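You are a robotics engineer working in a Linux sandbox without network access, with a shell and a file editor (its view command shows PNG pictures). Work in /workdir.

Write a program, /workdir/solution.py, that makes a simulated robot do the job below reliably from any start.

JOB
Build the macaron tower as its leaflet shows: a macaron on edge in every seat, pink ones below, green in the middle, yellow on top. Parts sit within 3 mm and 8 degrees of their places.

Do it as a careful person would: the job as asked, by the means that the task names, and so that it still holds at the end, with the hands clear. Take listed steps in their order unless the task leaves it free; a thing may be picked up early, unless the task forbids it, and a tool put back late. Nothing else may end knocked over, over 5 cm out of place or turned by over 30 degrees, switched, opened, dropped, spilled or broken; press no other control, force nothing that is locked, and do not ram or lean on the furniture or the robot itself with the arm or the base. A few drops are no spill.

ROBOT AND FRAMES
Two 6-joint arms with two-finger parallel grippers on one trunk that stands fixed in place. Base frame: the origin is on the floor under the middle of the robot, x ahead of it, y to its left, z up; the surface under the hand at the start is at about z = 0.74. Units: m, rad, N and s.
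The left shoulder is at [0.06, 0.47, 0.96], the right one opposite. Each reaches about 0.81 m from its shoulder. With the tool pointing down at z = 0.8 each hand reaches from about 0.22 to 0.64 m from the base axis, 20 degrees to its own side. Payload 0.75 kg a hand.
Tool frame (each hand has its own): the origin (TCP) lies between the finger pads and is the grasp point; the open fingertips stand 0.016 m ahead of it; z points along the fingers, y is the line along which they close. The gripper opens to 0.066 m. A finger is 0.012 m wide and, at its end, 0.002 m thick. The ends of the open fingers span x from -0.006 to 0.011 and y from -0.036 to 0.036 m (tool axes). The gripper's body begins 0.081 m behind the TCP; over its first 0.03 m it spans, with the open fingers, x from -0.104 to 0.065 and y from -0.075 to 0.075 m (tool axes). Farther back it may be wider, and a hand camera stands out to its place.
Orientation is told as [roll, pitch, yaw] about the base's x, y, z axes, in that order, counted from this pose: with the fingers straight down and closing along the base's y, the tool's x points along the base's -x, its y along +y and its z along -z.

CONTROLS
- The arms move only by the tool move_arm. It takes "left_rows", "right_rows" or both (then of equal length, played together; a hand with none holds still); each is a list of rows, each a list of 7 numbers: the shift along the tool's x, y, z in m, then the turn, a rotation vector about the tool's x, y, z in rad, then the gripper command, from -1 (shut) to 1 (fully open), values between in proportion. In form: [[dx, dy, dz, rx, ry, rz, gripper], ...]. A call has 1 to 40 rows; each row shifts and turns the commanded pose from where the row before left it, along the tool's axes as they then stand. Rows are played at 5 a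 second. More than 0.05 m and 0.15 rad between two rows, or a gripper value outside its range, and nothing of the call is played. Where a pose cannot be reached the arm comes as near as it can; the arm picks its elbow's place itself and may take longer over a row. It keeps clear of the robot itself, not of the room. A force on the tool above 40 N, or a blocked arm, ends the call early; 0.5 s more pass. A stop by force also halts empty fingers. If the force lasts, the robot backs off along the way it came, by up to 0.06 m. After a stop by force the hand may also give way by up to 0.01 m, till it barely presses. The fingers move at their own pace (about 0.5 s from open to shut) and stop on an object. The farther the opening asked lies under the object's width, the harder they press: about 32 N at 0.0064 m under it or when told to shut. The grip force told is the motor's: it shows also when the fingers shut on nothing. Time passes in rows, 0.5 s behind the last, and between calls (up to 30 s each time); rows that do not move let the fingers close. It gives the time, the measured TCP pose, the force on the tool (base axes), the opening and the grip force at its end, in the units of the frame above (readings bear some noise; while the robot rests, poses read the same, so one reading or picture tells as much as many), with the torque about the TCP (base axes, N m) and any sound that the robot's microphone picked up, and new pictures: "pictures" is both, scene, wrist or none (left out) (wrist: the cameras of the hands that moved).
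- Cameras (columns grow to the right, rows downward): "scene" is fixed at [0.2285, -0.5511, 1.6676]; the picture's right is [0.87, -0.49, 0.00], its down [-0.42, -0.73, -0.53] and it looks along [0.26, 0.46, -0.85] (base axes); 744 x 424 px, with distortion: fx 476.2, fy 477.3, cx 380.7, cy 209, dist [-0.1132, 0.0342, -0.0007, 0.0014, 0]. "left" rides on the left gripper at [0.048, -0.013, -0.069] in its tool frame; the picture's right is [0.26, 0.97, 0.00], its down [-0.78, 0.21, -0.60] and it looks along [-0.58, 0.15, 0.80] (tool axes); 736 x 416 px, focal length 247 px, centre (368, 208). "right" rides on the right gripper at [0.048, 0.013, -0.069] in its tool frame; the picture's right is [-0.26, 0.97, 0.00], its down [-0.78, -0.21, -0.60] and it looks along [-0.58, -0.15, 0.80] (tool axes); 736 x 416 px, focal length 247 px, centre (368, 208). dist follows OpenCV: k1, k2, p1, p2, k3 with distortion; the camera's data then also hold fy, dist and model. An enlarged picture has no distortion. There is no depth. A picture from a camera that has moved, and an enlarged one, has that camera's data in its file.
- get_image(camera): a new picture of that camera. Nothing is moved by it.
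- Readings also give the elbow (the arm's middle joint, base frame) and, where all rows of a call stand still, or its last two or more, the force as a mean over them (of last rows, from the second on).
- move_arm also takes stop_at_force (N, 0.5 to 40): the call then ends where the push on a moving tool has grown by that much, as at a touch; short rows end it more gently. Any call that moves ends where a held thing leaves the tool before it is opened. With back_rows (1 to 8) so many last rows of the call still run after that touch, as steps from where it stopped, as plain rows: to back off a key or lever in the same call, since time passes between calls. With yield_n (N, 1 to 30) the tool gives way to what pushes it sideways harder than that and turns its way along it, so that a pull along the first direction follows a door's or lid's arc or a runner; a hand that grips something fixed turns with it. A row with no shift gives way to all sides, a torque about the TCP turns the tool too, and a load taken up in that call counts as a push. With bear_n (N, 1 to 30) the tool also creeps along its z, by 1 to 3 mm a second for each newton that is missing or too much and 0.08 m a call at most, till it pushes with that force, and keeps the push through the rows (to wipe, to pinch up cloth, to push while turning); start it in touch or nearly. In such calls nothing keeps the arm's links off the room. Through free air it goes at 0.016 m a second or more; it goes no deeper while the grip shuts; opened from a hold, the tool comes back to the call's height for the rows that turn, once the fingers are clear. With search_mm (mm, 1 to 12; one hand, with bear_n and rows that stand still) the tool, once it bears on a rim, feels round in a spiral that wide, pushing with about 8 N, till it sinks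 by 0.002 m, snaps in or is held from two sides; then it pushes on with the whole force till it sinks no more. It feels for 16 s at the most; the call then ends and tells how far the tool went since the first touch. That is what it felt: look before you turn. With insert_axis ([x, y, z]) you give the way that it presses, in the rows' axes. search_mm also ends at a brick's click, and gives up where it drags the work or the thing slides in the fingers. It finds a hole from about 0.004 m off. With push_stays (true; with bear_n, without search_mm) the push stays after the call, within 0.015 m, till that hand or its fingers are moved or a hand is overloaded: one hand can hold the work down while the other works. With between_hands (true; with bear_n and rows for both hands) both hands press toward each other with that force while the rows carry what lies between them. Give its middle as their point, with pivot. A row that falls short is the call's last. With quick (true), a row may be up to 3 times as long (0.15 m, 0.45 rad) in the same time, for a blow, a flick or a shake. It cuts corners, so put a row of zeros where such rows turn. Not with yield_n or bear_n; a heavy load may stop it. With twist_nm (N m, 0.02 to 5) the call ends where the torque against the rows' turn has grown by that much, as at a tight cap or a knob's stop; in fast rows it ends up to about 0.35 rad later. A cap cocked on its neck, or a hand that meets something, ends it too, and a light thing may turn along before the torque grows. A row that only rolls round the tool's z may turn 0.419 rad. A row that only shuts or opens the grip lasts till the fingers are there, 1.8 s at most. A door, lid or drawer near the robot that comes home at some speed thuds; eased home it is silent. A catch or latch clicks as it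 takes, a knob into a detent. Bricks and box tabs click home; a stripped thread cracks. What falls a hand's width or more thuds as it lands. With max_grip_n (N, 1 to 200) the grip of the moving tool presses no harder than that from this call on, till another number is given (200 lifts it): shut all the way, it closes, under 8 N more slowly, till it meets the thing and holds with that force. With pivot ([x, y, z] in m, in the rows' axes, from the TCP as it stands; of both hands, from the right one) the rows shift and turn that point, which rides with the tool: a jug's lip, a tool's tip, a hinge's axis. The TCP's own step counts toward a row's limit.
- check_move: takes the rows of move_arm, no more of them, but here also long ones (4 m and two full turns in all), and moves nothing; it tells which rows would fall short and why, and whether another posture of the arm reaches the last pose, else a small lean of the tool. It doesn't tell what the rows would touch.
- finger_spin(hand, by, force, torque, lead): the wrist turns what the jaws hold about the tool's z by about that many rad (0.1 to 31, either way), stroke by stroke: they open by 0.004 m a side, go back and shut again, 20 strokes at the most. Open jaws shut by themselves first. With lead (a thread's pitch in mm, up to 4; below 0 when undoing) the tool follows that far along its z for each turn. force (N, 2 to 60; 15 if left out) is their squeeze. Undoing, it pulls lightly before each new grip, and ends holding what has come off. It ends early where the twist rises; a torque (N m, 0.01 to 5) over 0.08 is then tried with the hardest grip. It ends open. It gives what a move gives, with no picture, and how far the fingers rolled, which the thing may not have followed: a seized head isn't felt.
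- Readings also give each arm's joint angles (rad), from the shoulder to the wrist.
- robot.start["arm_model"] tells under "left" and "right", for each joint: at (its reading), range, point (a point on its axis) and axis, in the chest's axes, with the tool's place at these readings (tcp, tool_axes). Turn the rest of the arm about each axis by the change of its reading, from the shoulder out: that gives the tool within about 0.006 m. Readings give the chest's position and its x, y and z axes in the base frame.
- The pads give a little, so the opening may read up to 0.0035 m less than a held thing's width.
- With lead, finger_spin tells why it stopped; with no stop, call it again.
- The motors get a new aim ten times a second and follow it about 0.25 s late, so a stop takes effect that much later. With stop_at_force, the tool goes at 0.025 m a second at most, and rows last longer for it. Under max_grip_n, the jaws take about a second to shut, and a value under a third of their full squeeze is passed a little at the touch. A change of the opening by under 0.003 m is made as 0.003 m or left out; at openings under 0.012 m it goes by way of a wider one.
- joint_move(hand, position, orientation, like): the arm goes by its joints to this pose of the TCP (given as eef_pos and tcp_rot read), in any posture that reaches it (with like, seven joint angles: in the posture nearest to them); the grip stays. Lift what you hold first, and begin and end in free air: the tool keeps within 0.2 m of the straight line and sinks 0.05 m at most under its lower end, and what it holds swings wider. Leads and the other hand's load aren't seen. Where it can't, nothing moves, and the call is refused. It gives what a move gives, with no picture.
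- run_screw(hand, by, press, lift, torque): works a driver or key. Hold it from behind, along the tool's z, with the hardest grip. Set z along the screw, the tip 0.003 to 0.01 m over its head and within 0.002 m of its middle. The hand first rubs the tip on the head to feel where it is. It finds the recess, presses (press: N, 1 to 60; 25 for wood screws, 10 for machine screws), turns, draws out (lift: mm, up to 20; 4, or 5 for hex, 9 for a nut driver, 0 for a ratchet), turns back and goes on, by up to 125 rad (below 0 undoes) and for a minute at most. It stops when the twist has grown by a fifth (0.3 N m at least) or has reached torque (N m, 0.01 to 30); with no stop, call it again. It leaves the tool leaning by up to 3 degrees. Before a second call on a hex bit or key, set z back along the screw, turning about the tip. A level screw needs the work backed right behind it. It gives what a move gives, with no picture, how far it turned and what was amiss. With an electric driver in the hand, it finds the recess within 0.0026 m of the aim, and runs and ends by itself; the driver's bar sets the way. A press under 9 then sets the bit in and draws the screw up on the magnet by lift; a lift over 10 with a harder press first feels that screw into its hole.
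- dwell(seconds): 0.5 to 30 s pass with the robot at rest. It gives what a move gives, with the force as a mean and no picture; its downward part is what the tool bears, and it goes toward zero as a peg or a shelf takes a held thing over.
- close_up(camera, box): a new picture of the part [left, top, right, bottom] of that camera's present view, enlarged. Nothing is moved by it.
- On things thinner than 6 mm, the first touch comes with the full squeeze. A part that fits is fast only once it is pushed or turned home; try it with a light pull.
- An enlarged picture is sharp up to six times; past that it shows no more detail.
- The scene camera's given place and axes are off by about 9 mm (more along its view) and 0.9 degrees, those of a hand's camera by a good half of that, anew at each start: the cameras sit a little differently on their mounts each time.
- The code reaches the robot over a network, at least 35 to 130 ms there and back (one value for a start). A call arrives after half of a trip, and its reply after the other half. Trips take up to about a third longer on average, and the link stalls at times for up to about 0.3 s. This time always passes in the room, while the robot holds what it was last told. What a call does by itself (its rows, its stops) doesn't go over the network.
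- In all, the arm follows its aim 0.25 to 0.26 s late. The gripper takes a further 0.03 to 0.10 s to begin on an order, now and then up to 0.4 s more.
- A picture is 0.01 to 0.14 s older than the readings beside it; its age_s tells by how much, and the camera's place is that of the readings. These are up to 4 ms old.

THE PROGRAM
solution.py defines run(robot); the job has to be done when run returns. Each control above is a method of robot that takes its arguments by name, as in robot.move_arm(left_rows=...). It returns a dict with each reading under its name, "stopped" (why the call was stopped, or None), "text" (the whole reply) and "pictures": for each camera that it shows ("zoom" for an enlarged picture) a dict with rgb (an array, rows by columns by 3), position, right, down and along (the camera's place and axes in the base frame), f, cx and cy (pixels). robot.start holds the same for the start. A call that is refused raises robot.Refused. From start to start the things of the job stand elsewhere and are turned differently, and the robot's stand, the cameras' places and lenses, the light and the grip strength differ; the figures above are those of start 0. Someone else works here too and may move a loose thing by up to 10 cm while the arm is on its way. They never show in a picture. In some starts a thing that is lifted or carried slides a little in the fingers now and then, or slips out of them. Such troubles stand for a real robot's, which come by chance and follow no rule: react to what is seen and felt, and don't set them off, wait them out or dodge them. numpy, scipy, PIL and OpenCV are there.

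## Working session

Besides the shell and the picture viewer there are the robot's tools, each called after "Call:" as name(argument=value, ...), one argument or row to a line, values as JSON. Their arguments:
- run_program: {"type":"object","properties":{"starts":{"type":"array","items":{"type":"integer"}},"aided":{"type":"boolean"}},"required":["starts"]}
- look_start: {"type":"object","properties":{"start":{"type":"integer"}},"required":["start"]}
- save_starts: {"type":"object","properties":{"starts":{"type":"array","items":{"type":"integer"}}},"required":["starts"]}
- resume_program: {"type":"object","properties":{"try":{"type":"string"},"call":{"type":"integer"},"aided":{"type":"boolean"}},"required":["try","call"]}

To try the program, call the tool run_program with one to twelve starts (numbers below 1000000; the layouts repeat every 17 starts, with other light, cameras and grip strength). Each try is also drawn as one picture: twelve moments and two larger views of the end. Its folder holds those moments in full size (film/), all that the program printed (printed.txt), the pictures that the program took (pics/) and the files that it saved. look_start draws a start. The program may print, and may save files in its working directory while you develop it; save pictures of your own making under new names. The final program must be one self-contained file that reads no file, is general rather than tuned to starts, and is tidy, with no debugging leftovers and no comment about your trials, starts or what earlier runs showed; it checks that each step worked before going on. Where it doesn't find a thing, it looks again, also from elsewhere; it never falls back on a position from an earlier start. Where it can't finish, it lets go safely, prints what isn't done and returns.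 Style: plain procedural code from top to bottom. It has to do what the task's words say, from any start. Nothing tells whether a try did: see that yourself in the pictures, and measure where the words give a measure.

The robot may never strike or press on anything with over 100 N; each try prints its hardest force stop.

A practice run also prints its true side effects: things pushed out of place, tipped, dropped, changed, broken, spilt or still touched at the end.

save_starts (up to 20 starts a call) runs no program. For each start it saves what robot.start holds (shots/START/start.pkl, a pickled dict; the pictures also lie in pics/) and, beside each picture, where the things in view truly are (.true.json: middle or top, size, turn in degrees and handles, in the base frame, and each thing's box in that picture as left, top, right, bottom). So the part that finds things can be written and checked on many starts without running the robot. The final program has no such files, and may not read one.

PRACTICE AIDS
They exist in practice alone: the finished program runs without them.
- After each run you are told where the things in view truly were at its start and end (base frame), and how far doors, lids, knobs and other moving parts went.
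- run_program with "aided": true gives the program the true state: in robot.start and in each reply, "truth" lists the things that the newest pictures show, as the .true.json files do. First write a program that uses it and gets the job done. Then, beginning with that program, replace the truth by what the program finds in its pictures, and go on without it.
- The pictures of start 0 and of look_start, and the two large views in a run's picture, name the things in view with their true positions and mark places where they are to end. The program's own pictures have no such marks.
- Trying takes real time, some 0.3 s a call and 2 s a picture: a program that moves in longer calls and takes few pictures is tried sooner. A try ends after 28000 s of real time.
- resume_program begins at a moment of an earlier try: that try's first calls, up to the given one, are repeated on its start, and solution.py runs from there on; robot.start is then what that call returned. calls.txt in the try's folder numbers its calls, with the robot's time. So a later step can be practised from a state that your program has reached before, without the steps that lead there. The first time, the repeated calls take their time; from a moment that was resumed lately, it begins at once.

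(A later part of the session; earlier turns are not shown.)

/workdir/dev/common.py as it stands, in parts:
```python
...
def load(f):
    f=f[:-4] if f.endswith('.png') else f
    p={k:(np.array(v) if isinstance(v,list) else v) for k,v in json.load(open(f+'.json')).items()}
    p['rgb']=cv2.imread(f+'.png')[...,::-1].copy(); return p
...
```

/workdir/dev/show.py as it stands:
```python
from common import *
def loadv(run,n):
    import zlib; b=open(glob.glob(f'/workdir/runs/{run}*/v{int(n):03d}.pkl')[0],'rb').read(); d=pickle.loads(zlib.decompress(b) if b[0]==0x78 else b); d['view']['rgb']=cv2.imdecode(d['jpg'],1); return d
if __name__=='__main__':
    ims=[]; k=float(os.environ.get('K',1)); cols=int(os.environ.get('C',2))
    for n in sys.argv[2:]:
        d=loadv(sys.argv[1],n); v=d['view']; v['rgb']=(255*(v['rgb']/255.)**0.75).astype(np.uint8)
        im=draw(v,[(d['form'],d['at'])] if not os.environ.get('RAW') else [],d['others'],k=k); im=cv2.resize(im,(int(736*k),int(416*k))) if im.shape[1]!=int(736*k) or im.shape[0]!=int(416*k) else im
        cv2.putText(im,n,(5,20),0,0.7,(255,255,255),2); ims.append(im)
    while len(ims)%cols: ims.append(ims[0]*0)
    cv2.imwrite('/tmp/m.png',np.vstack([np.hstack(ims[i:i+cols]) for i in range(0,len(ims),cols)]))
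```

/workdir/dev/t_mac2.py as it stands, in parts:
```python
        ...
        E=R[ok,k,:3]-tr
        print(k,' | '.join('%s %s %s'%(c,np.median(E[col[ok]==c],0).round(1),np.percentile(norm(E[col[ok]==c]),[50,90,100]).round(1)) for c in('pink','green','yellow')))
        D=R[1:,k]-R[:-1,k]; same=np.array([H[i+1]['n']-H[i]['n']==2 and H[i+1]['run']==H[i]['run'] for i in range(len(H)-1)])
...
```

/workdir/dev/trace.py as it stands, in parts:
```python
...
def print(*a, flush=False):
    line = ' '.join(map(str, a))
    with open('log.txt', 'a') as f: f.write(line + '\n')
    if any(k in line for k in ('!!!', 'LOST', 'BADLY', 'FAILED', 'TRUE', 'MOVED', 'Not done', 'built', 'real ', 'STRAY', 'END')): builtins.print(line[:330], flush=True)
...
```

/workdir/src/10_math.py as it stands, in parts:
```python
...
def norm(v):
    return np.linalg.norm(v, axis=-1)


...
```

```bash
cd /workdir/dev && sed -i "s/for c in('pink','green','yellow')))/for c in('pink','green')))/" t_mac2.py && OMP_NUM_THREADS=1 python3 t_mac2.py && python3 - <<'EOF'
import pickle,numpy as np
np.set_printoptions(precision=1,suppress=True,linewidth=200)
H=pickle.load(open('/tmp/held.pkl','rb')); R=pickle.load(open('/tmp/R.pkl','rb'))
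for h,r in zip(H,R):
    if h['col']=='yellow' or (h['true'] is not None and np.linalg.norm(r[4,:3]-h['true']*1e3)>3): print(h['run'][4:],h['n'],h['col'],None if h['true'] is None else h['true']*1e3,r[0],r[4],r[5])
EOF
```

```text
0 pink [-0.7  0.  -0. ] [1.8 7.2 8. ] | green [-0.4 -0.2  0.2] [1.4 5.2 7.9]
    repeat shift [0.2 0.7 4.9] turn [0.4 1.2 6.1] score [0.56 0.66 0.76] first [ 1.5 -1.2 21.   2.7  0.   5.8  0.8]
1 pink [-0.7 -0.  -0. ] [1.8 6.9 8.2] | green [-0.6 -0.1  0.4] [1.9 5.2 7.7]
    repeat shift [0.5 1.1 2.2] turn [1.1 3.  7.6] score [0.34 0.42 0.53] first [ 2.1 -1.4 19.1 -8.2  0.   0.9  0.5]
2 pink [-0.8 -0.   0. ] [1.8 7.  8.1] | green [-0.5 -0.1  0.3] [1.6 5.1 7.8]
    repeat shift [0.4 1.  2.2] turn [0.8 2.  7.5] score [0.36 0.45 0.56] first [ 2.  -1.4 19.9 -8.7 -0.   0.   0.6]
3 pink [-1.  -0.   0.4] [1.9 7.3 8. ] | green [-0.6 -0.2  0.6] [2.  5.1 7.7]
    repeat shift [0.2 0.6 3.9] turn [0.2 0.8 6.2] score [0.56 0.62 0.71] first [  1.5  -1.3  21.1 -10.3   0.   -0.6   0.7]
4 pink [-1.  -0.   0.4] [1.9 7.  7.9] | green [-0.7 -0.1  0.8] [2.3 4.8 7.4]
    repeat shift [0.5 1.3 2.4] turn [0.5 2.2 8.7] score [0.29 0.33 0.46] first [  1.5  -1.4  20.7 -10.4  -0.   -1.    0.5]
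5 pink [-1.  -0.1  0.5] [1.9 7.1 8. ] | green [-0.8 -0.2  0.8] [2.2 4.9 7.4]
    repeat shift [0.4 1.2 2.1] turn [0.4 3.2 7.8] score [0.3  0.37 0.48] first [  1.5  -1.4  20.7 -10.4  -0.   -1.    0.5]
start0 168 yellow None [ 2.9  0.3 15.2  2.1 -0.  -0.1  0.8] [ 2.   0.5 16.7  0.4 -0.   0.2  0.7] [ 2.   0.5 16.7  0.4  0.   0.2  0.7]
start0 170 yellow None [ 2.9  0.3 15.2  2.1 -0.  -0.5  0.8] [ 1.9  0.6 17.   0.1  0.   0.1  0.7] [ 1.9  0.6 17.   0.1  0.   0.1  0.7]
start0 176 yellow None [ 3.7 -0.1 14.6 -1.2 -0.   0.7  0.8] [ 3.8 -0.3 14.7 -0.9  0.   0.8  0.5] [ 3.8 -0.3 14.7 -0.8 -0.   0.8  0.5]
start0 178 yellow None [ 3.7 -0.1 14.6 -1.6 -0.   1.   0.8] [ 3.5 -0.4 15.4 -1.8  0.   1.9  0.5] [ 3.6 -0.3 15.3 -1.6  0.   1.6  0.6]
start0 184 yellow None [ 4.5 -0.1 15.6 -1.  -0.  -0.4  0.8] [ 4.3 -0.3 16.3 -0.9 -0.  -1.1  0.5] [ 4.2 -0.3 16.4 -1.   0.  -1.1  0.5]
start0 186 yellow None [ 4.6 -0.  15.6 -1.2  0.  -0.3  0.8] [ 4.7  0.1 16.  -2.  -0.  -0.4  0.5] [ 4.7  0.  15.9 -1.8  0.  -0.2  0.5]
start1 80 pink [ 5.9 -0.3 18.2] [ 3.7 -0.1 18.5  0.3  0.   0.4  0.8] [ 3.  -0.2 19.5 -2.3  0.  -1.3  0.5] [ 3.  -0.2 19.5 -2.2  0.  -1.3  0.5]
start1 107 green [ 5.8 -0.9 15.8] [ 5.4  0.1 16.7  0.1  0.  -0.5  0.7] [ 4.4  0.3 18.3  3.4 -0.   1.2  0.3] [ 4.3  0.3 18.4  3.3  0.   1.2  0.3]
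start1 109 green [ 6.9 -0.2 16.6] [ 5.1  0.3 17.2  0.1 -0.  -0.7  0.7] [ 4.   0.7 19.3  4.2  0.   1.7  0.4] [ 4.1  0.7 19.1  3.9 -0.   1.7  0.4]
start1 167 yellow None [ 3.9  0.1 15.5 -2.5 -0.   0.4  0.8] [ 4.7  0.2 14.1 -0.7  0.   0.1  0.4] [ 4.6  0.2 14.4 -1.  -0.   0.   0.4]
start1 169 yellow None [ 3.8  0.1 15.8 -3.3 -0.   0.5  0.6] [ 3.5 -0.1 16.1 -0.7 -0.  -0.4  0.3] [ 3.6  0.1 15.9 -0.9 -0.  -0.4  0.3]
start1 175 yellow None [ 0.5 -0.2 15.8  2.2  0.   0.7  0.8] [ 1.1 -0.5 15.4  4.7  0.   0.5  0.5] [ 1.1 -0.5 15.4  4.7 -0.   0.5  0.5]
start1 177 yellow None [ 0.5 -0.2 15.9  1.9 -0.   1.2  0.8] [ 0.3 -0.3 15.8 -2.6  0.   3.4  0.5] [ 0.3 -0.3 15.8 -2.6  0.   3.2  0.6]
start1 183 yellow None [ 1.1 -0.1 16.5  2.4 -0.   0.3  0.8] [ 0.3 -0.2 17.1 -0.7 -0.  -1.2  0.5] [ 0.4 -0.2 16.9 -0.6 -0.  -1.   0.5]
start1 185 yellow None [ 0.7 -0.1 16.3 -1.2  0.  -0.9  0.8] [ 0.5 -0.2 17.1 -1.4  0.  -2.1  0.5] [ 0.5 -0.2 17.  -1.3 -0.  -2.   0.5]
start1 187 yellow None [ 0.9 -0.1 15.9 -0.8 -0.  -0.8  0.8] [ 0.9 -0.3 16.5 -1.   0.  -2.   0.6] [ 0.9 -0.3 16.5 -0.9  0.  -1.9  0.6]
start2 24 pink [ 9.6  1.3 18.2] [ 4.3 -0.1 18.2 -1.1  0.  -0.3  0.8] [ 3.6 -0.1 19.5  1.2  0.   0.5  0.6] [ 3.6 -0.1 19.6  1.2 -0.   0.4  0.6]
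start2 32 pink [ 7.8 -0.1 17.3] [ 3.3 -0.  16.6 -0.7 -0.   0.3  0.8] [ 2.8 -0.1 17.7  0.9 -0.   0.4  0.6] [ 2.8 -0.1 17.6  0.9 -0.   0.4  0.6]
start2 40 pink [-1.4 -1.6 16.9] [ 3.6 -0.1 17.  -0.7  0.  -0.   0.8] [ 3.5 -0.4 17.  -2.7 -0.  -1.1  0.5] [ 3.4 -0.1 17.3 -2.   0.  -0.8  0.5]
start2 48 pink [ 7.5 -0.3 16.1] [ 2.5 -0.1 15.5 -0.9  0.   0.7  0.8] [ 2.1  0.  17.4  0.7 -0.   1.3  0.5] [ 2.4 -0.1 15.9  1.3 -0.   1.5  0.5]
start2 54 pink [ 6.9 -0.2 17.6] [ 4.1 -0.1 15.9 -0.5  0.   0.2  0.8] [ 4.   0.  16.4 -1.9 -0.  -0.4  0.5] [ 3.9  0.  16.5 -1.9 -0.  -0.6  0.5]
start2 56 pink [10.3  1.  16.9] [ 4.1 -0.1 15.8 -0.3  0.   0.2  0.9] [ 4.1 -0.2 16.  -2.3  0.  -0.7  0.4] [ 3.9 -0.1 16.4 -2.1 -0.  -0.9  0.5]
start2 64 pink [-4.   0.7 17. ] [ 1.3  0.  16.4 -0.1  0.   0.   0.8] [ 1.5 -0.1 16.5  1.  -0.   0.6  0.4] [ 1.4 -0.  16.6  1.3  0.   0.9  0.4]
start2 72 pink [11.   0.7 16. ] [ 4.3  0.  15.4  0.6 -0.  -0.2  0.8] [ 3.9  0.1 16.3 -1.7  0.  -1.5  0.5] [ 3.9  0.1 16.3 -1.6 -0.  -1.5  0.5]
start2 80 pink [-2.5  0.8 18.3] [ 3.6 -0.  18.6  0.8 -0.  -0.4  0.8] [ 3.9  0.2 18.7  2.4 -0.   1.1  0.5] [ 3.8  0.1 18.8  2.   0.   1.   0.5]
start2 88 pink [-1.7  0.8 16.2] [ 5.1 -0.1 16.6  0.5  0.  -0.4  0.7] [ 5.   0.4 16.6  1.9  0.   1.7  0.4] [ 5.   0.3 16.6  1.6  0.   1.5  0.4]
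start2 107 green [-1.9  1.7 15.6] [ 5.8 -0.  16.4 -0.1 -0.  -0.   0.8] [ 5.1 -0.1 17.4  1.6  0.   0.5  0.6] [ 5.1 -0.1 17.5  1.6  0.   0.5  0.6]
start2 111 green [10.9  0.4 17.2] [ 5.8 -0.  16.5 -0.   0.  -0.1  0.8] [ 5.   0.  18.   1.5 -0.   0.5  0.6] [ 4.9  0.  18.1  1.5  0.   0.5  0.6]
start2 119 green [ 2.4 -0.1 14.6] [ 6.2  0.2 14.5  2.9  0.  -0.   0.7] [ 6.2  0.1 15.3  1.1  0.  -0.6  0.4] [ 6.   0.2 15.3  1.1 -0.  -0.7  0.5]
start2 127 green [-0.2 -1.2 19.7] [ 4.7 -0.1 18.5 -1.1 -0.   0.5  0.8] [ 4.4 -0.2 18.9  0.7  0.   1.   0.5] [ 4.4 -0.2 18.9  0.8 -0.   1.   0.5]
start2 135 green [ 9.7  0.5 16.8] [ 4.2 -0.  15.9  0.7  0.  -0.   0.8] [ 3.7 -0.1 16.7  1.9 -0.   0.9  0.4] [ 3.7 -0.1 16.7  1.9  0.   0.9  0.5]
start2 175 yellow None [ 2.1 -0.  16.3 -2.3 -0.   0.3  0.8] [ 2.4  0.3 16.4 -2.4  0.   1.   0.6] [ 2.4  0.3 16.3 -2.1  0.   0.9  0.6]
start2 177 yellow None [ 2.2  0.  16.3 -3.1  0.   0.6  0.7] [ 1.7  0.1 17.5 -2.5 -0.   0.6  0.6] [ 1.7  0.1 17.4 -2.4  0.   0.6  0.6]
start2 185 yellow None [ 3.7  0.1 13.8 -1.3  0.   0.5  0.8] [ 4.4  0.4 12.2 -0.1 -0.   0.7  0.6] [ 4.   0.1 12.9 -0.8  0.   0.5  0.6]
start2 187 yellow None [ 3.3  0.1 14.3 -1.5  0.   1.1  0.6] [ 4.4  0.5 12.3 -0.1 -0.   1.6  0.5] [ 4.4  0.5 12.2  0.   0.   1.5  0.5]
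start2 193 yellow None [ 2.1 -0.1 14.4  2.   0.   0.7  0.8] [ 1.  -0.4 16.4 -0.1 -0.   0.3  0.7] [ 1.  -0.4 16.4 -0.1 -0.   0.3  0.7]
start2 195 yellow None [ 2.  -0.2 14.5  2.4  0.   0.4  0.7] [ 0.8 -0.4 16.4  0.3 -0.   0.1  0.7] [ 0.8 -0.4 16.4  0.3  0.   0.1  0.7]
start3 19 pink [-6.8  0.3 17.2] [ 0.8  0.2 17.3 -0.2 -0.   0.3  0.7] [ 0.2  0.2 18.3  1.8 -0.   1.6  0.5] [ 0.2  0.1 18.2  1.8 -0.   1.6  0.6]
start3 27 pink [-4.1  0.6 16.9] [ 2.5  0.2 17.1 -0.8  0.   0.3  0.7] [ 2.3  0.2 18.1  1.9  0.   0.9  0.5] [ 2.3  0.2 18.2  1.8 -0.   0.9  0.5]
start3 35 pink [10.5 -0.3 16.9] [ 3.1 -0.3 16.3 -0.3  0.  -0.9  0.8] [ 2.8 -0.4 16.4 -2.3  0.  -1.4  0.5] [ 2.8 -0.4 16.4 -2.1 -0.  -1.3  0.5]
start3 43 pink [11.  -0.6 18.4] [ 3.7  0.  18.3 -0.   0.   0.4  0.8] [ 4.  -0.  18.5 -1.6  0.  -0.3  0.4] [ 3.9  0.  18.6 -1.5  0.  -0.4  0.5]
start3 51 pink [10.7 -0.1 14.8] [ 3.2 -0.1 16.1 -0.7 -0.   0.5  0.8] [ 3.1 -0.1 16.1  2.  -0.   1.3  0.5] [ 3.1 -0.1 16.2  2.  -0.   1.3  0.5]
start3 59 pink [10.9 -0.3 16.3] [ 3.  -0.1 16.1 -1.1 -0.   0.   0.8] [ 3.  -0.3 16.4 -0.  -0.   0.7  0.4] [ 3.  -0.2 16.6  0.1  0.   0.8  0.4]
start3 67 pink [-4.4  0.1 16.1] [ 3.6 -0.1 16.6  0.5  0.  -0.2  0.8] [ 3.2 -0.1 17.4 -1.8 -0.  -1.7  0.5] [ 3.2 -0.1 17.3 -1.8 -0.  -1.6  0.5]
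start3 75 pink [10.6 -0.3 17.2] [ 3.4 -0.3 17.  -1.7 -0.  -0.4  0.8] [ 3.3 -0.1 17.7  0.5 -0.   1.2  0.4] [ 3.2 -0.4 17.9 -0.1 -0.   0.8  0.5]
start3 83 pink [12.5 -0.6 16.6] [ 5.  -0.2 17.4  0.  -0.  -0.5  0.8] [ 4.9  0.3 17.5  2.2  0.   1.4  0.4] [ 4.9  0.2 17.6  2.  -0.   1.3  0.5]
start3 105 green [-1.6  0.9 17.9] [ 3.4  0.1 18.3 -0.7 -0.   0.2  0.7] [ 2.7 -0.1 19.4  1.3 -0.   1.1  0.5] [ 2.9 -0.1 19.1  1.5  0.   1.2  0.5]
start3 107 green [-1.7 -0.5 18.2] [ 3.4  0.1 18.5 -0.6  0.  -0.   0.8] [ 2.9  0.2 19.6  1.8 -0.   1.6  0.5] [ 2.9  0.1 19.5  1.7 -0.   1.6  0.5]
start3 115 green [ 7.2  0.3 18.6] [ 3.  -0.  18.6 -0.3 -0.   0.4  0.8] [ 2.9 -0.1 19.4 -2.2 -0.  -0.9  0.4] [ 2.8  0.  19.3 -2.   0.  -0.6  0.4]
start3 123 green [ 8.4  0.3 18.8] [ 4.   0.1 19.2 -0.1 -0.   1.   0.8] [ 3.7  0.1 19.4  2.4  0.   1.1  0.5] [ 3.7  0.1 19.4  2.4  0.   1.   0.5]
start3 131 green [ 0.8  0.6 17.2] [ 4.4  0.2 17.7  1.4 -0.   0.5  0.8] [ 3.9 -0.1 18.5  1.9  0.   0.7  0.5] [ 3.9 -0.1 18.5  1.9  0.   0.7  0.5]
start3 165 yellow None [ 1.1  0.2 15.8  1.8  0.  -0.5  0.8] [-0.1  0.5 17.9 -0.3 -0.   0.4  0.7] [-0.1  0.5 17.8 -0.2  0.   0.4  0.7]
start3 168 yellow None [ 0.9  0.1 15.  -1.6  0.  -0.1  0.8] [ 1.3  0.3 14.8 -1.6  0.   0.4  0.5] [ 1.3  0.3 14.8 -1.5 -0.   0.4  0.5]
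start3 170 yellow None [ 1.   0.1 14.9 -1.9 -0.  -0.1  0.7] [ 1.2  0.3 14.5 -0.7 -0.  -0.5  0.5] [ 1.1  0.3 14.5 -0.8  0.  -0.6  0.5]
start3 176 yellow None [ 5.   0.  13.7 -1.2  0.  -0.1  0.8] [ 5.2 -0.  13.3 -0.8  0.   0.8  0.6] [ 5.2 -0.  13.3 -0.8  0.   0.7  0.6]
start3 178 yellow None [ 4.8  0.  13.8 -0.8 -0.   1.   0.7] [ 5.4  0.6 12.4  0.4  0.   1.5  0.4] [ 5.4  0.6 12.4  0.4 -0.   1.4  0.4]
start3 186 yellow None [ 2.  -0.1 15.3 -1.8  0.  -0.2  0.8] [ 1.8 -0.3 16.  -2.   0.  -0.3  0.5] [ 1.8 -0.3 16.  -2.   0.  -0.3  0.6]
start3 188 yellow None [ 2.1  0.  15.1 -1.8 -0.  -0.1  0.9] [ 2.4  0.  15.6 -2.9 -0.   1.7  0.5] [ 1.8 -0.3 16.1 -1.7 -0.  -0.1  0.6]
```

```bash
cd /workdir && ls -la src dev runs && wc -l src/*.py && cat src/10_math.py src/20_solids.py
```

```text
dev:
total 768
drwxr-xr-x 2 agent agent   4096 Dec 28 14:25 .
drwxr-xr-x 9 agent agent   4096 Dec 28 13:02 ..
-rw-r--r-- 1 agent agent   1651 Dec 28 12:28 an6.py
-rw-r--r-- 1 agent agent  17748 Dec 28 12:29 an6_2.pkl
-rw-r--r-- 1 agent agent    492 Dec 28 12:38 an7.py
-rw-r--r-- 1 agent agent   3124 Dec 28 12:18 ba.py
-rw-r--r-- 1 agent agent   5104 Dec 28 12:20 ba2.pkl
-rw-r--r-- 1 agent agent    703 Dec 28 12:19 ba2.py
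-rw-r--r-- 1 agent agent   5223 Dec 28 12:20 ba3.pkl
-rw-r--r-- 1 agent agent    816 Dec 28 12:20 ba3.py
-rw-r--r-- 1 agent agent   1339 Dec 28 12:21 ba4.py
-rw-r--r-- 1 agent agent   1709 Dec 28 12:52 ba5.py
-rw-r--r-- 1 agent agent   2006 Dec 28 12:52 ba6.py
-rw-r--r-- 1 agent agent   3962 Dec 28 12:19 ba_poses.pkl
-rw-r--r-- 1 agent agent   2943 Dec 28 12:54 balib.py
-rwxr-xr-x 1 agent agent    105 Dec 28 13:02 build.sh
-rw-r--r-- 1 agent agent    717 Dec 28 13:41 ck.py
-rw-r--r-- 1 agent agent   1074 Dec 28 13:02 common.py
-rw-r--r-- 1 agent agent    847 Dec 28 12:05 e1.py
-rw-r--r-- 1 agent agent    785 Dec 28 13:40 e10.py
-rw-r--r-- 1 agent agent   1177 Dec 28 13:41 e11.py
-rw-r--r-- 1 agent agent   1559 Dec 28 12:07 e2.py
-rw-r--r-- 1 agent agent   1441 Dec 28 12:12 e3.py
-rw-r--r-- 1 agent agent    772 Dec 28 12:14 e4.py
-rw-r--r-- 1 agent agent   1185 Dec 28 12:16 e5.py
-rw-r--r-- 1 agent agent   1617 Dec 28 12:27 e6.py
-rw-r--r-- 1 agent agent   2146 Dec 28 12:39 e7.py
-rw-r--r-- 1 agent agent    905 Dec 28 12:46 e8.py
-rw-r--r-- 1 agent agent   3509 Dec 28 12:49 e9.py
-rw-r--r-- 1 agent agent   1553 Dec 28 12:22 fin0.py
-rw-r--r-- 1 agent agent   1807 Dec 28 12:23 fin1.py
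-rw-r--r-- 1 agent agent    454 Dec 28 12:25 fin2.pkl
-rw-r--r-- 1 agent agent   2157 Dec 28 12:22 fin2.py
-rw-r--r-- 1 agent agent   2166 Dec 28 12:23 fin3.py
-rw-r--r-- 1 agent agent   1208 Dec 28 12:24 fin4.py
-rw-r--r-- 1 agent agent   2372 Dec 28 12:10 fit0.py
-rw-r--r-- 1 agent agent   1483 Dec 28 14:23 held_data.py
-rw-r--r-- 1 agent agent   1457 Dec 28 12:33 layouts.py
-rw-r--r-- 1 agent agent   3135 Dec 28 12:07 lib0.py
-rw-r--r-- 1 agent agent 535803 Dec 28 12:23 m1.jpg
-rw-r--r-- 1 agent agent    615 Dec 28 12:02 mont.py
-rw-r--r-- 1 agent agent   8672 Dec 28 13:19 old_solids.py
-rwxr-xr-x 1 agent agent    282 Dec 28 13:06 resume.sh
-rw-r--r-- 1 agent agent    885 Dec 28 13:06 show.py
-rw-r--r-- 1 agent agent   1465 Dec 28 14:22 stats.py
-rw-r--r-- 1 agent agent    497 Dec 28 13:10 t_held.py
-rw-r--r-- 1 agent agent    521 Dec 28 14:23 t_held2.py
-rw-r--r-- 1 agent agent    850 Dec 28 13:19 t_loc.py
-rw-r--r-- 1 agent agent   1252 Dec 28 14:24 t_mac.py
-rw-r--r-- 1 agent agent   1772 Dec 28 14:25 t_mac2.py
-rw-r--r-- 1 agent agent    882 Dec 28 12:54 t_scene.py
-rw-r--r-- 1 agent agent    157 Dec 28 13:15 t_truth.py
-rw-r--r-- 1 agent agent   5085 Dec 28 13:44 trace.py

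runs:
total 124
drwxr-xr-x 31 agent agent 4096 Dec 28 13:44 .
drwxr-xr-x  9 agent agent 4096 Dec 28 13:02 ..
drwxr-xr-x  3 agent agent 4096 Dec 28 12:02 002_start1
drwxr-xr-x  4 agent agent 4096 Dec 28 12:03 003_start3
drwxr-xr-x  4 agent agent 4096 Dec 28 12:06 004_start2
drwxr-xr-x  4 agent agent 4096 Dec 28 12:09 005_start3
drwxr-xr-x  4 agent agent 4096 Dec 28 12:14 006_start3
drwxr-xr-x  4 agent agent 4096 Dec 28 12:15 007_start3
drwxr-xr-x  4 agent agent 4096 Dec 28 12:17 008_start3
drwxr-xr-x  4 agent agent 4096 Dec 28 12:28 009_start2
drwxr-xr-x  4 agent agent 4096 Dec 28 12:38 010_start4
drwxr-xr-x  4 agent agent 4096 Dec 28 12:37 010_start5
drwxr-xr-x  4 agent agent 4096 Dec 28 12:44 011_start4
drwxr-xr-x  4 agent agent 4096 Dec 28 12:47 012_start4
drwxr-xr-x  4 agent agent 4096 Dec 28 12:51 013_start4
drwxr-xr-x  4 agent agent 4096 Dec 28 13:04 014_start4
drwxr-xr-x  4 agent agent 4096 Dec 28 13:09 015_start4
drwxr-xr-x  4 agent agent 4096 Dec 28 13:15 016_start4
drwxr-xr-x  4 agent agent 4096 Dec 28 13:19 017_start4
drwxr-xr-x  4 agent agent 4096 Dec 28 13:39 018_start4
drwxr-xr-x  4 agent agent 4096 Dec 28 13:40 019_start1
drwxr-xr-x  4 agent agent 4096 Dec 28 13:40 019_start2
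drwxr-xr-x  4 agent agent 4096 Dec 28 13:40 019_start3
drwxr-xr-x  4 agent agent 4096 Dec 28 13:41 019_start4
drwxr-xr-x  4 agent agent 4096 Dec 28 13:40 019_start5
drwxr-xr-x  4 agent agent 4096 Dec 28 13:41 019_start6
drwxr-xr-x  4 agent agent 4096 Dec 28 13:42 020_start4
drwxr-xr-x  4 agent agent 4096 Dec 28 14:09 021_start0
drwxr-xr-x  4 agent agent 4096 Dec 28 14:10 021_start1
drwxr-xr-x  4 agent agent 4096 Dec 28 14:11 021_start2
drwxr-xr-x  4 agent agent 4096 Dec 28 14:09 021_start3

src:
total 76
drwxr-xr-x 2 agent agent  4096 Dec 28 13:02 .
drwxr-xr-x 9 agent agent  4096 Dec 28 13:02 ..
-rw-r--r-- 1 agent agent  1102 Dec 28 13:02 10_math.py
-rw-r--r-- 1 agent agent  9589 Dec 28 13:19 20_solids.py
-rw-r--r-- 1 agent agent  3075 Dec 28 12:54 25_search.py
-rw-r--r-- 1 agent agent  4335 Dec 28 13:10 30_parts.py
-rw-r--r-- 1 agent agent  8188 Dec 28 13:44 40_arm.py
-rw-r--r-- 1 agent agent 10313 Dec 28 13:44 50_seeing.py
-rw-r--r-- 1 agent agent  5811 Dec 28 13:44 60_macarons.py
-rw-r--r-- 1 agent agent  6875 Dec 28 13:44 70_tiers.py
-rw-r--r-- 1 agent agent  3524 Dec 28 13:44 90_run.py
   61 src/10_math.py
  185 src/20_solids.py
   50 src/25_search.py
   84 src/30_parts.py
  178 src/40_arm.py
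  218 src/50_seeing.py
  130 src/60_macarons.py
  144 src/70_tiers.py
   80 src/90_run.py
 1130 total
import cv2
import numpy as np
from scipy.spatial import ConvexHull
from scipy.spatial.transform import Rotation

MM = 0.001
DEG = np.pi / 180


# ---------------------------------------------------------------- poses (4 x 4 matrices)

def pose(shift=(0, 0, 0), turn=(0, 0, 0)):
    T = np.eye(4)
    T[:3, :3] = Rotation.from_rotvec(np.array(turn, float)).as_matrix()
    T[:3, 3] = shift
    return T


def rot_x(angle):
    return pose(turn=(angle, 0, 0))


def rot_y(angle):
    return pose(turn=(0, angle, 0))


def rot_z(angle):
    return pose(turn=(0, 0, angle))


def inv(T):
    return np.linalg.inv(T)


def apply(T, points):
    return np.asarray(points) @ T[:3, :3].T + T[:3, 3]


def turn_of(T):
    return Rotation.from_matrix(T[:3, :3]).as_rotvec()


def yaw_of(T):
    return np.arctan2(T[1, 0] - T[0, 1], T[0, 0] + T[1, 1])


def norm(v):
    return np.linalg.norm(v, axis=-1)


def wrap(angle, period=2 * np.pi):
    return (angle + period / 2) % period - period / 2



def raised(T, height):
    return pose((0, 0, height)) @ T


def azimuth_of(v):
    return np.arctan2(v[1], v[0])

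# ---------------------------------------------------------------- shapes made of convex solids

def lathe(profile, sides):
    """Corners of a solid of revolution about z, from (radius, height) pairs in mm."""
    a = np.arange(sides) * 2 * np.pi / sides
    return np.vstack([np.c_[r * np.cos(a), r * np.sin(a), np.full(sides, z)] for r, z in profile]) * MM


def box(x, y, z):
    return np.array([(a, b, c) for a in x for b in y for c in z]) * MM


def shape(solids, spacing=2.5 * MM, crease=35 * DEG, contrast=5):
    """The planes of convex solids, and points along their edges.

    Each edge point has its place, its direction, the normals on both sides, whether it is a crease, its weight,
    and the contrast from which an edge in a picture counts for it."""
    hulls, parts = [], []
    for corners in solids:
        hull = ConvexHull(corners)
        middle = corners.mean(0)
        hulls.append((np.unique(hull.equations.round(6), axis=0), middle, norm(corners - middle).max()))
        face, side = np.nonzero(hull.neighbors > np.arange(len(hull.neighbors))[:, None])
        n1, n2 = hull.equations[face, :3], hull.equations[hull.neighbors[face, side], :3]
        a, b = corners[hull.simplices[face, (side + 1) % 3]], corners[hull.simplices[face, (side + 2) % 3]]
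        count = np.where((n1 * n2).sum(1) < 0.99999, np.maximum(1, np.round(norm(b - a) / spacing)), 0).astype(int)
        k = np.repeat(np.arange(len(count)), count)
        along = np.concatenate([(np.arange(n) + 0.5) / n for n in count if n])[:, None]
        parts.append(np.c_[a[k] + along * (b - a)[k], ((b - a) / norm(b - a)[:, None])[k], n1[k], n2[k],
                           (n1 * n2).sum(1)[k] < np.cos(crease), np.minimum(1, norm(b - a)[k] / count[k] / spacing),
                           np.full(len(k), contrast)])
    return {'hulls': hulls, 'edges': np.vstack(parts)}


def blank(form):
    """A shape that hides what is behind it, but whose own edges are not looked for."""
    return {'hulls': form['hulls'], 'edges': form['edges'][:0]}


def joined(pieces):
    """One shape from (shape, pose) pairs."""
    hulls, edges = [], []
    for form, T in pieces:
        hulls += [(planes @ inv(T), apply(T, middle), radius) for planes, middle, radius in form['hulls']]
        e = form['edges']
        edges.append(np.hstack([apply(T, e[:, :3]), *(e[:, k:k + 3] @ T[:3, :3].T for k in (3, 6, 9)), e[:, 12:]]))
    return {'hulls': hulls, 'edges': np.vstack(edges)}


def gap_to(points, pieces, enough=0.02):
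    """The least distance from the points to the (shape, pose) pairs, counted up to enough."""
    least = enough
    for form, T in pieces:
        p = apply(inv(T), points)
        for planes, middle, radius in form['hulls']:
            near = p[norm(p - middle) < radius + enough]
            least = min(least, (near @ planes[:, :3].T + planes[:, 3]).max(1).min(initial=enough))
    return least


def hidden(points, eye, pieces):
    """Which points are hidden from the eye by the (shape, pose) pairs."""
    result = np.zeros(len(points), bool)
    for form, T in pieces:
        p, e = apply(inv(T), points), apply(inv(T), eye)
        ray = e - p
        for planes, middle, radius in form['hulls']:
            t = np.clip(((middle - p) * ray).sum(1) / (ray * ray).sum(1), 0, 1)
            k = np.nonzero((norm(p + t[:, None] * ray - middle) < radius) & ~result)[0]
            if len(k):
                slope = ray[k] @ planes[:, :3].T + 1e-12
                t = -(p[k] @ planes[:, :3].T + planes[:, 3] + 0.12 * MM) / slope
                result[k] = np.where(slope < 0, t, 0).max(1).clip(0) < np.where(slope > 0, t, 1).min(1).clip(None, 1)
    return result


def project(view, points):
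    """Pixels and depths of points that are given in the frame of the view's camera pose."""
    p = apply(inv(view['pose']), points)
    depth = p[..., 2]
    return p[..., :2] / np.maximum(depth, 0.005)[..., None] * view['f'] + view['centre'], depth


def in_picture(view, pixels, margin=2):
    height, width = view['rgb'].shape[:2]
    return ((pixels > margin) & (pixels < [width - 1 - margin, height - 1 - margin])).all(-1)


def outline(view, form, T, others=(), margin=2):
    """The edge points of a shape that the view shows."""
    e = form['edges']
    eye = view['pose'][:3, 3]
    ray = apply(inv(T), eye) - e[:, :3]
    front1, front2 = (ray * e[:, 6:9]).sum(1) > 0, (ray * e[:, 9:12]).sum(1) > 0
    e = e[(front1 ^ front2) | (front1 & (e[:, 12] > 0))]
    pixels, depth = project(view, apply(T, e[:, :3]))
    e = e[in_picture(view, pixels, margin) & (depth > 0.02)]
    return e[~hidden(apply(T, e[:, :3]), eye, [(form, T), *others])]


def view_of(picture):
    """A picture without distortion, with its camera's pose."""
    T = np.eye(4)
    T[:3, :3] = Rotation.from_matrix(np.c_[picture['right'], picture['down'], picture['along']]).as_matrix()
    T[:3, 3] = picture['position']
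    rgb, f = np.ascontiguousarray(picture['rgb']), picture['f']
    centre = np.array([picture['cx'], picture['cy']]) - 0.5
    if picture.get('dist') is not None:
        given = np.array([[f, 0, centre[0]], [0, picture.get('fy', f), centre[1]], [0, 0, 1]])
        plain = np.array([[f, 0, centre[0]], [0, f, centre[1]], [0, 0, 1]])
        rgb = cv2.undistort(rgb, given, np.array(picture['dist'], float), None, plain)
    return {'rgb': rgb, 'pose': T, 'f': f, 'centre': centre}


def normals_of(view, points, directions):
    """Pixels of edge points, and the edges' normals in the picture."""
    pixels = project(view, points)[0]
    d = project(view, points + 0.2 * MM * directions)[0] - pixels
    return pixels, d[..., ::-1] * [-1, 1] / (norm(d)[..., None] + 1e-9)


def edges_across(view, pixels, normals, reach, contrast):
    """Offsets and strengths (0 to 1) of the picture's edges along each normal."""
    if 'smooth' not in view:
        view['smooth'] = cv2.GaussianBlur(view['rgb'].astype(np.float32), (0, 0), 0.7)
    steps = np.arange(-reach - 2, reach + 2.1, 0.5)
    profile = 0
    for aside in (-1.5, 0, 1.5):
        at = (pixels + aside * normals[:, ::-1] * [-1, 1])[:, None] + steps[:, None] * normals[:, None]
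        profile = profile + cv2.remap(view['smooth'], at.astype(np.float32), None, cv2.INTER_LINEAR,
                                      borderMode=cv2.BORDER_REPLICATE) / 3
    slope = norm(profile[:, 3:] - profile[:, :-3]) / 1.5
    before, here, after = slope[:, :-2], slope[:, 1:-1], slope[:, 2:]
    peak = (here > before) & (here >= after)
    offsets = steps[1:-4] + 0.75 + 0.25 * np.where(peak, (before - after) / (before - 2 * here + after - 1e-6), 0)
    return offsets, peak * here ** 2 / (here ** 2 + contrast[:, None] ** 2)


def match_table(offsets, strengths, grid, width):
    """For each edge point and each offset of the grid: the likeliest edge near it, and how well that bears it out."""
    strongest = np.argsort(-strengths, axis=1)[:, :8]
    offsets, strengths = (np.take_along_axis(values, strongest, 1) for values in (offsets, strengths))
    best = (strengths[:, None] * np.exp(-0.5 * ((offsets[:, None] - grid[:, None]) / width) ** 2)).argmax(2)
    return np.take_along_axis(offsets, best, 1), np.take_along_axis(strengths, best, 1)


def stepped(T, step):
    """The pose T moved by a shift and a turn about its own axes."""
    return T @ pose(step[:3], step[3:])


def fit(view, form, T, spread, others=(), scatters=(4, 2, 0), blur=1):
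    """Pulls a shape's edges onto the picture's edges; spread tells how far each of its six freedoms may go.

    Each round starts from many poses, scattered by so many pixels, and keeps the best.
    Gives the pose and the share of the outline that was found."""
    start, stiffness, dice = T, np.diag(1 / np.array(spread, float) ** 2), np.random.default_rng(0)
    for scatter in scatters:
        edges = outline(view, form, T, others)
        if len(edges) < 10:
            return T, 0
        points, weights, numbers = edges[:, :3], edges[:, 13], np.arange(len(edges))
        pixels, normals = normals_of(view, apply(T, points), edges[:, 3:6] @ T[:3, :3].T)
        J = np.array([((project(view, apply(stepped(T, step), points))[0] - pixels) * normals).sum(1)
                      for step in np.eye(6) * 1e-5]).T / 1e-5
        reach = int(2.5 * scatter + 3 * blur)
        found, grid = edges_across(view, pixels, normals, reach, edges[:, 14]), np.arange(-reach, reach + 0.1, 0.5)
        gone = np.r_[(inv(start) @ T)[:3, 3], turn_of(inv(start) @ T)]
        cloud = inv(stiffness + 6 * J.T @ (J * weights[:, None]) / weights.sum() / (scatter + 0.01) ** 2)
        steps = dice.normal(size=(1 + int(20 * scatter), 6)) @ np.linalg.cholesky(cloud).T
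        steps[0] = 0
        for width in np.array((2, 1.4, 1) if scatter else (1,)) * blur:
            offsets, strengths = match_table(*found, grid, width)
            for _ in range(4):
                moved = steps @ J.T
                k = (2 * (moved + reach)).round().astype(int).clip(0, len(grid) - 1)
                liking = weights * strengths[numbers, k] * np.exp(-0.5 * ((offsets[numbers, k] - moved) / width) ** 2)
                A = stiffness + (liking @ (J[:, :, None] * J[:, None]).reshape(-1, 36)).reshape(-1, 6, 6) / width ** 2
                b = (liking * offsets[numbers, k]) @ J / width ** 2 - stiffness @ gone
                steps = np.linalg.solve(A, b[..., None])[..., 0]
        best = (liking.sum(1) - 0.5 * ((gone + steps) ** 2 @ stiffness.diagonal())).argmax()
        T, score = stepped(T, steps[best]), liking[best].sum() / (weights.sum() + 3)
    return T, score
```

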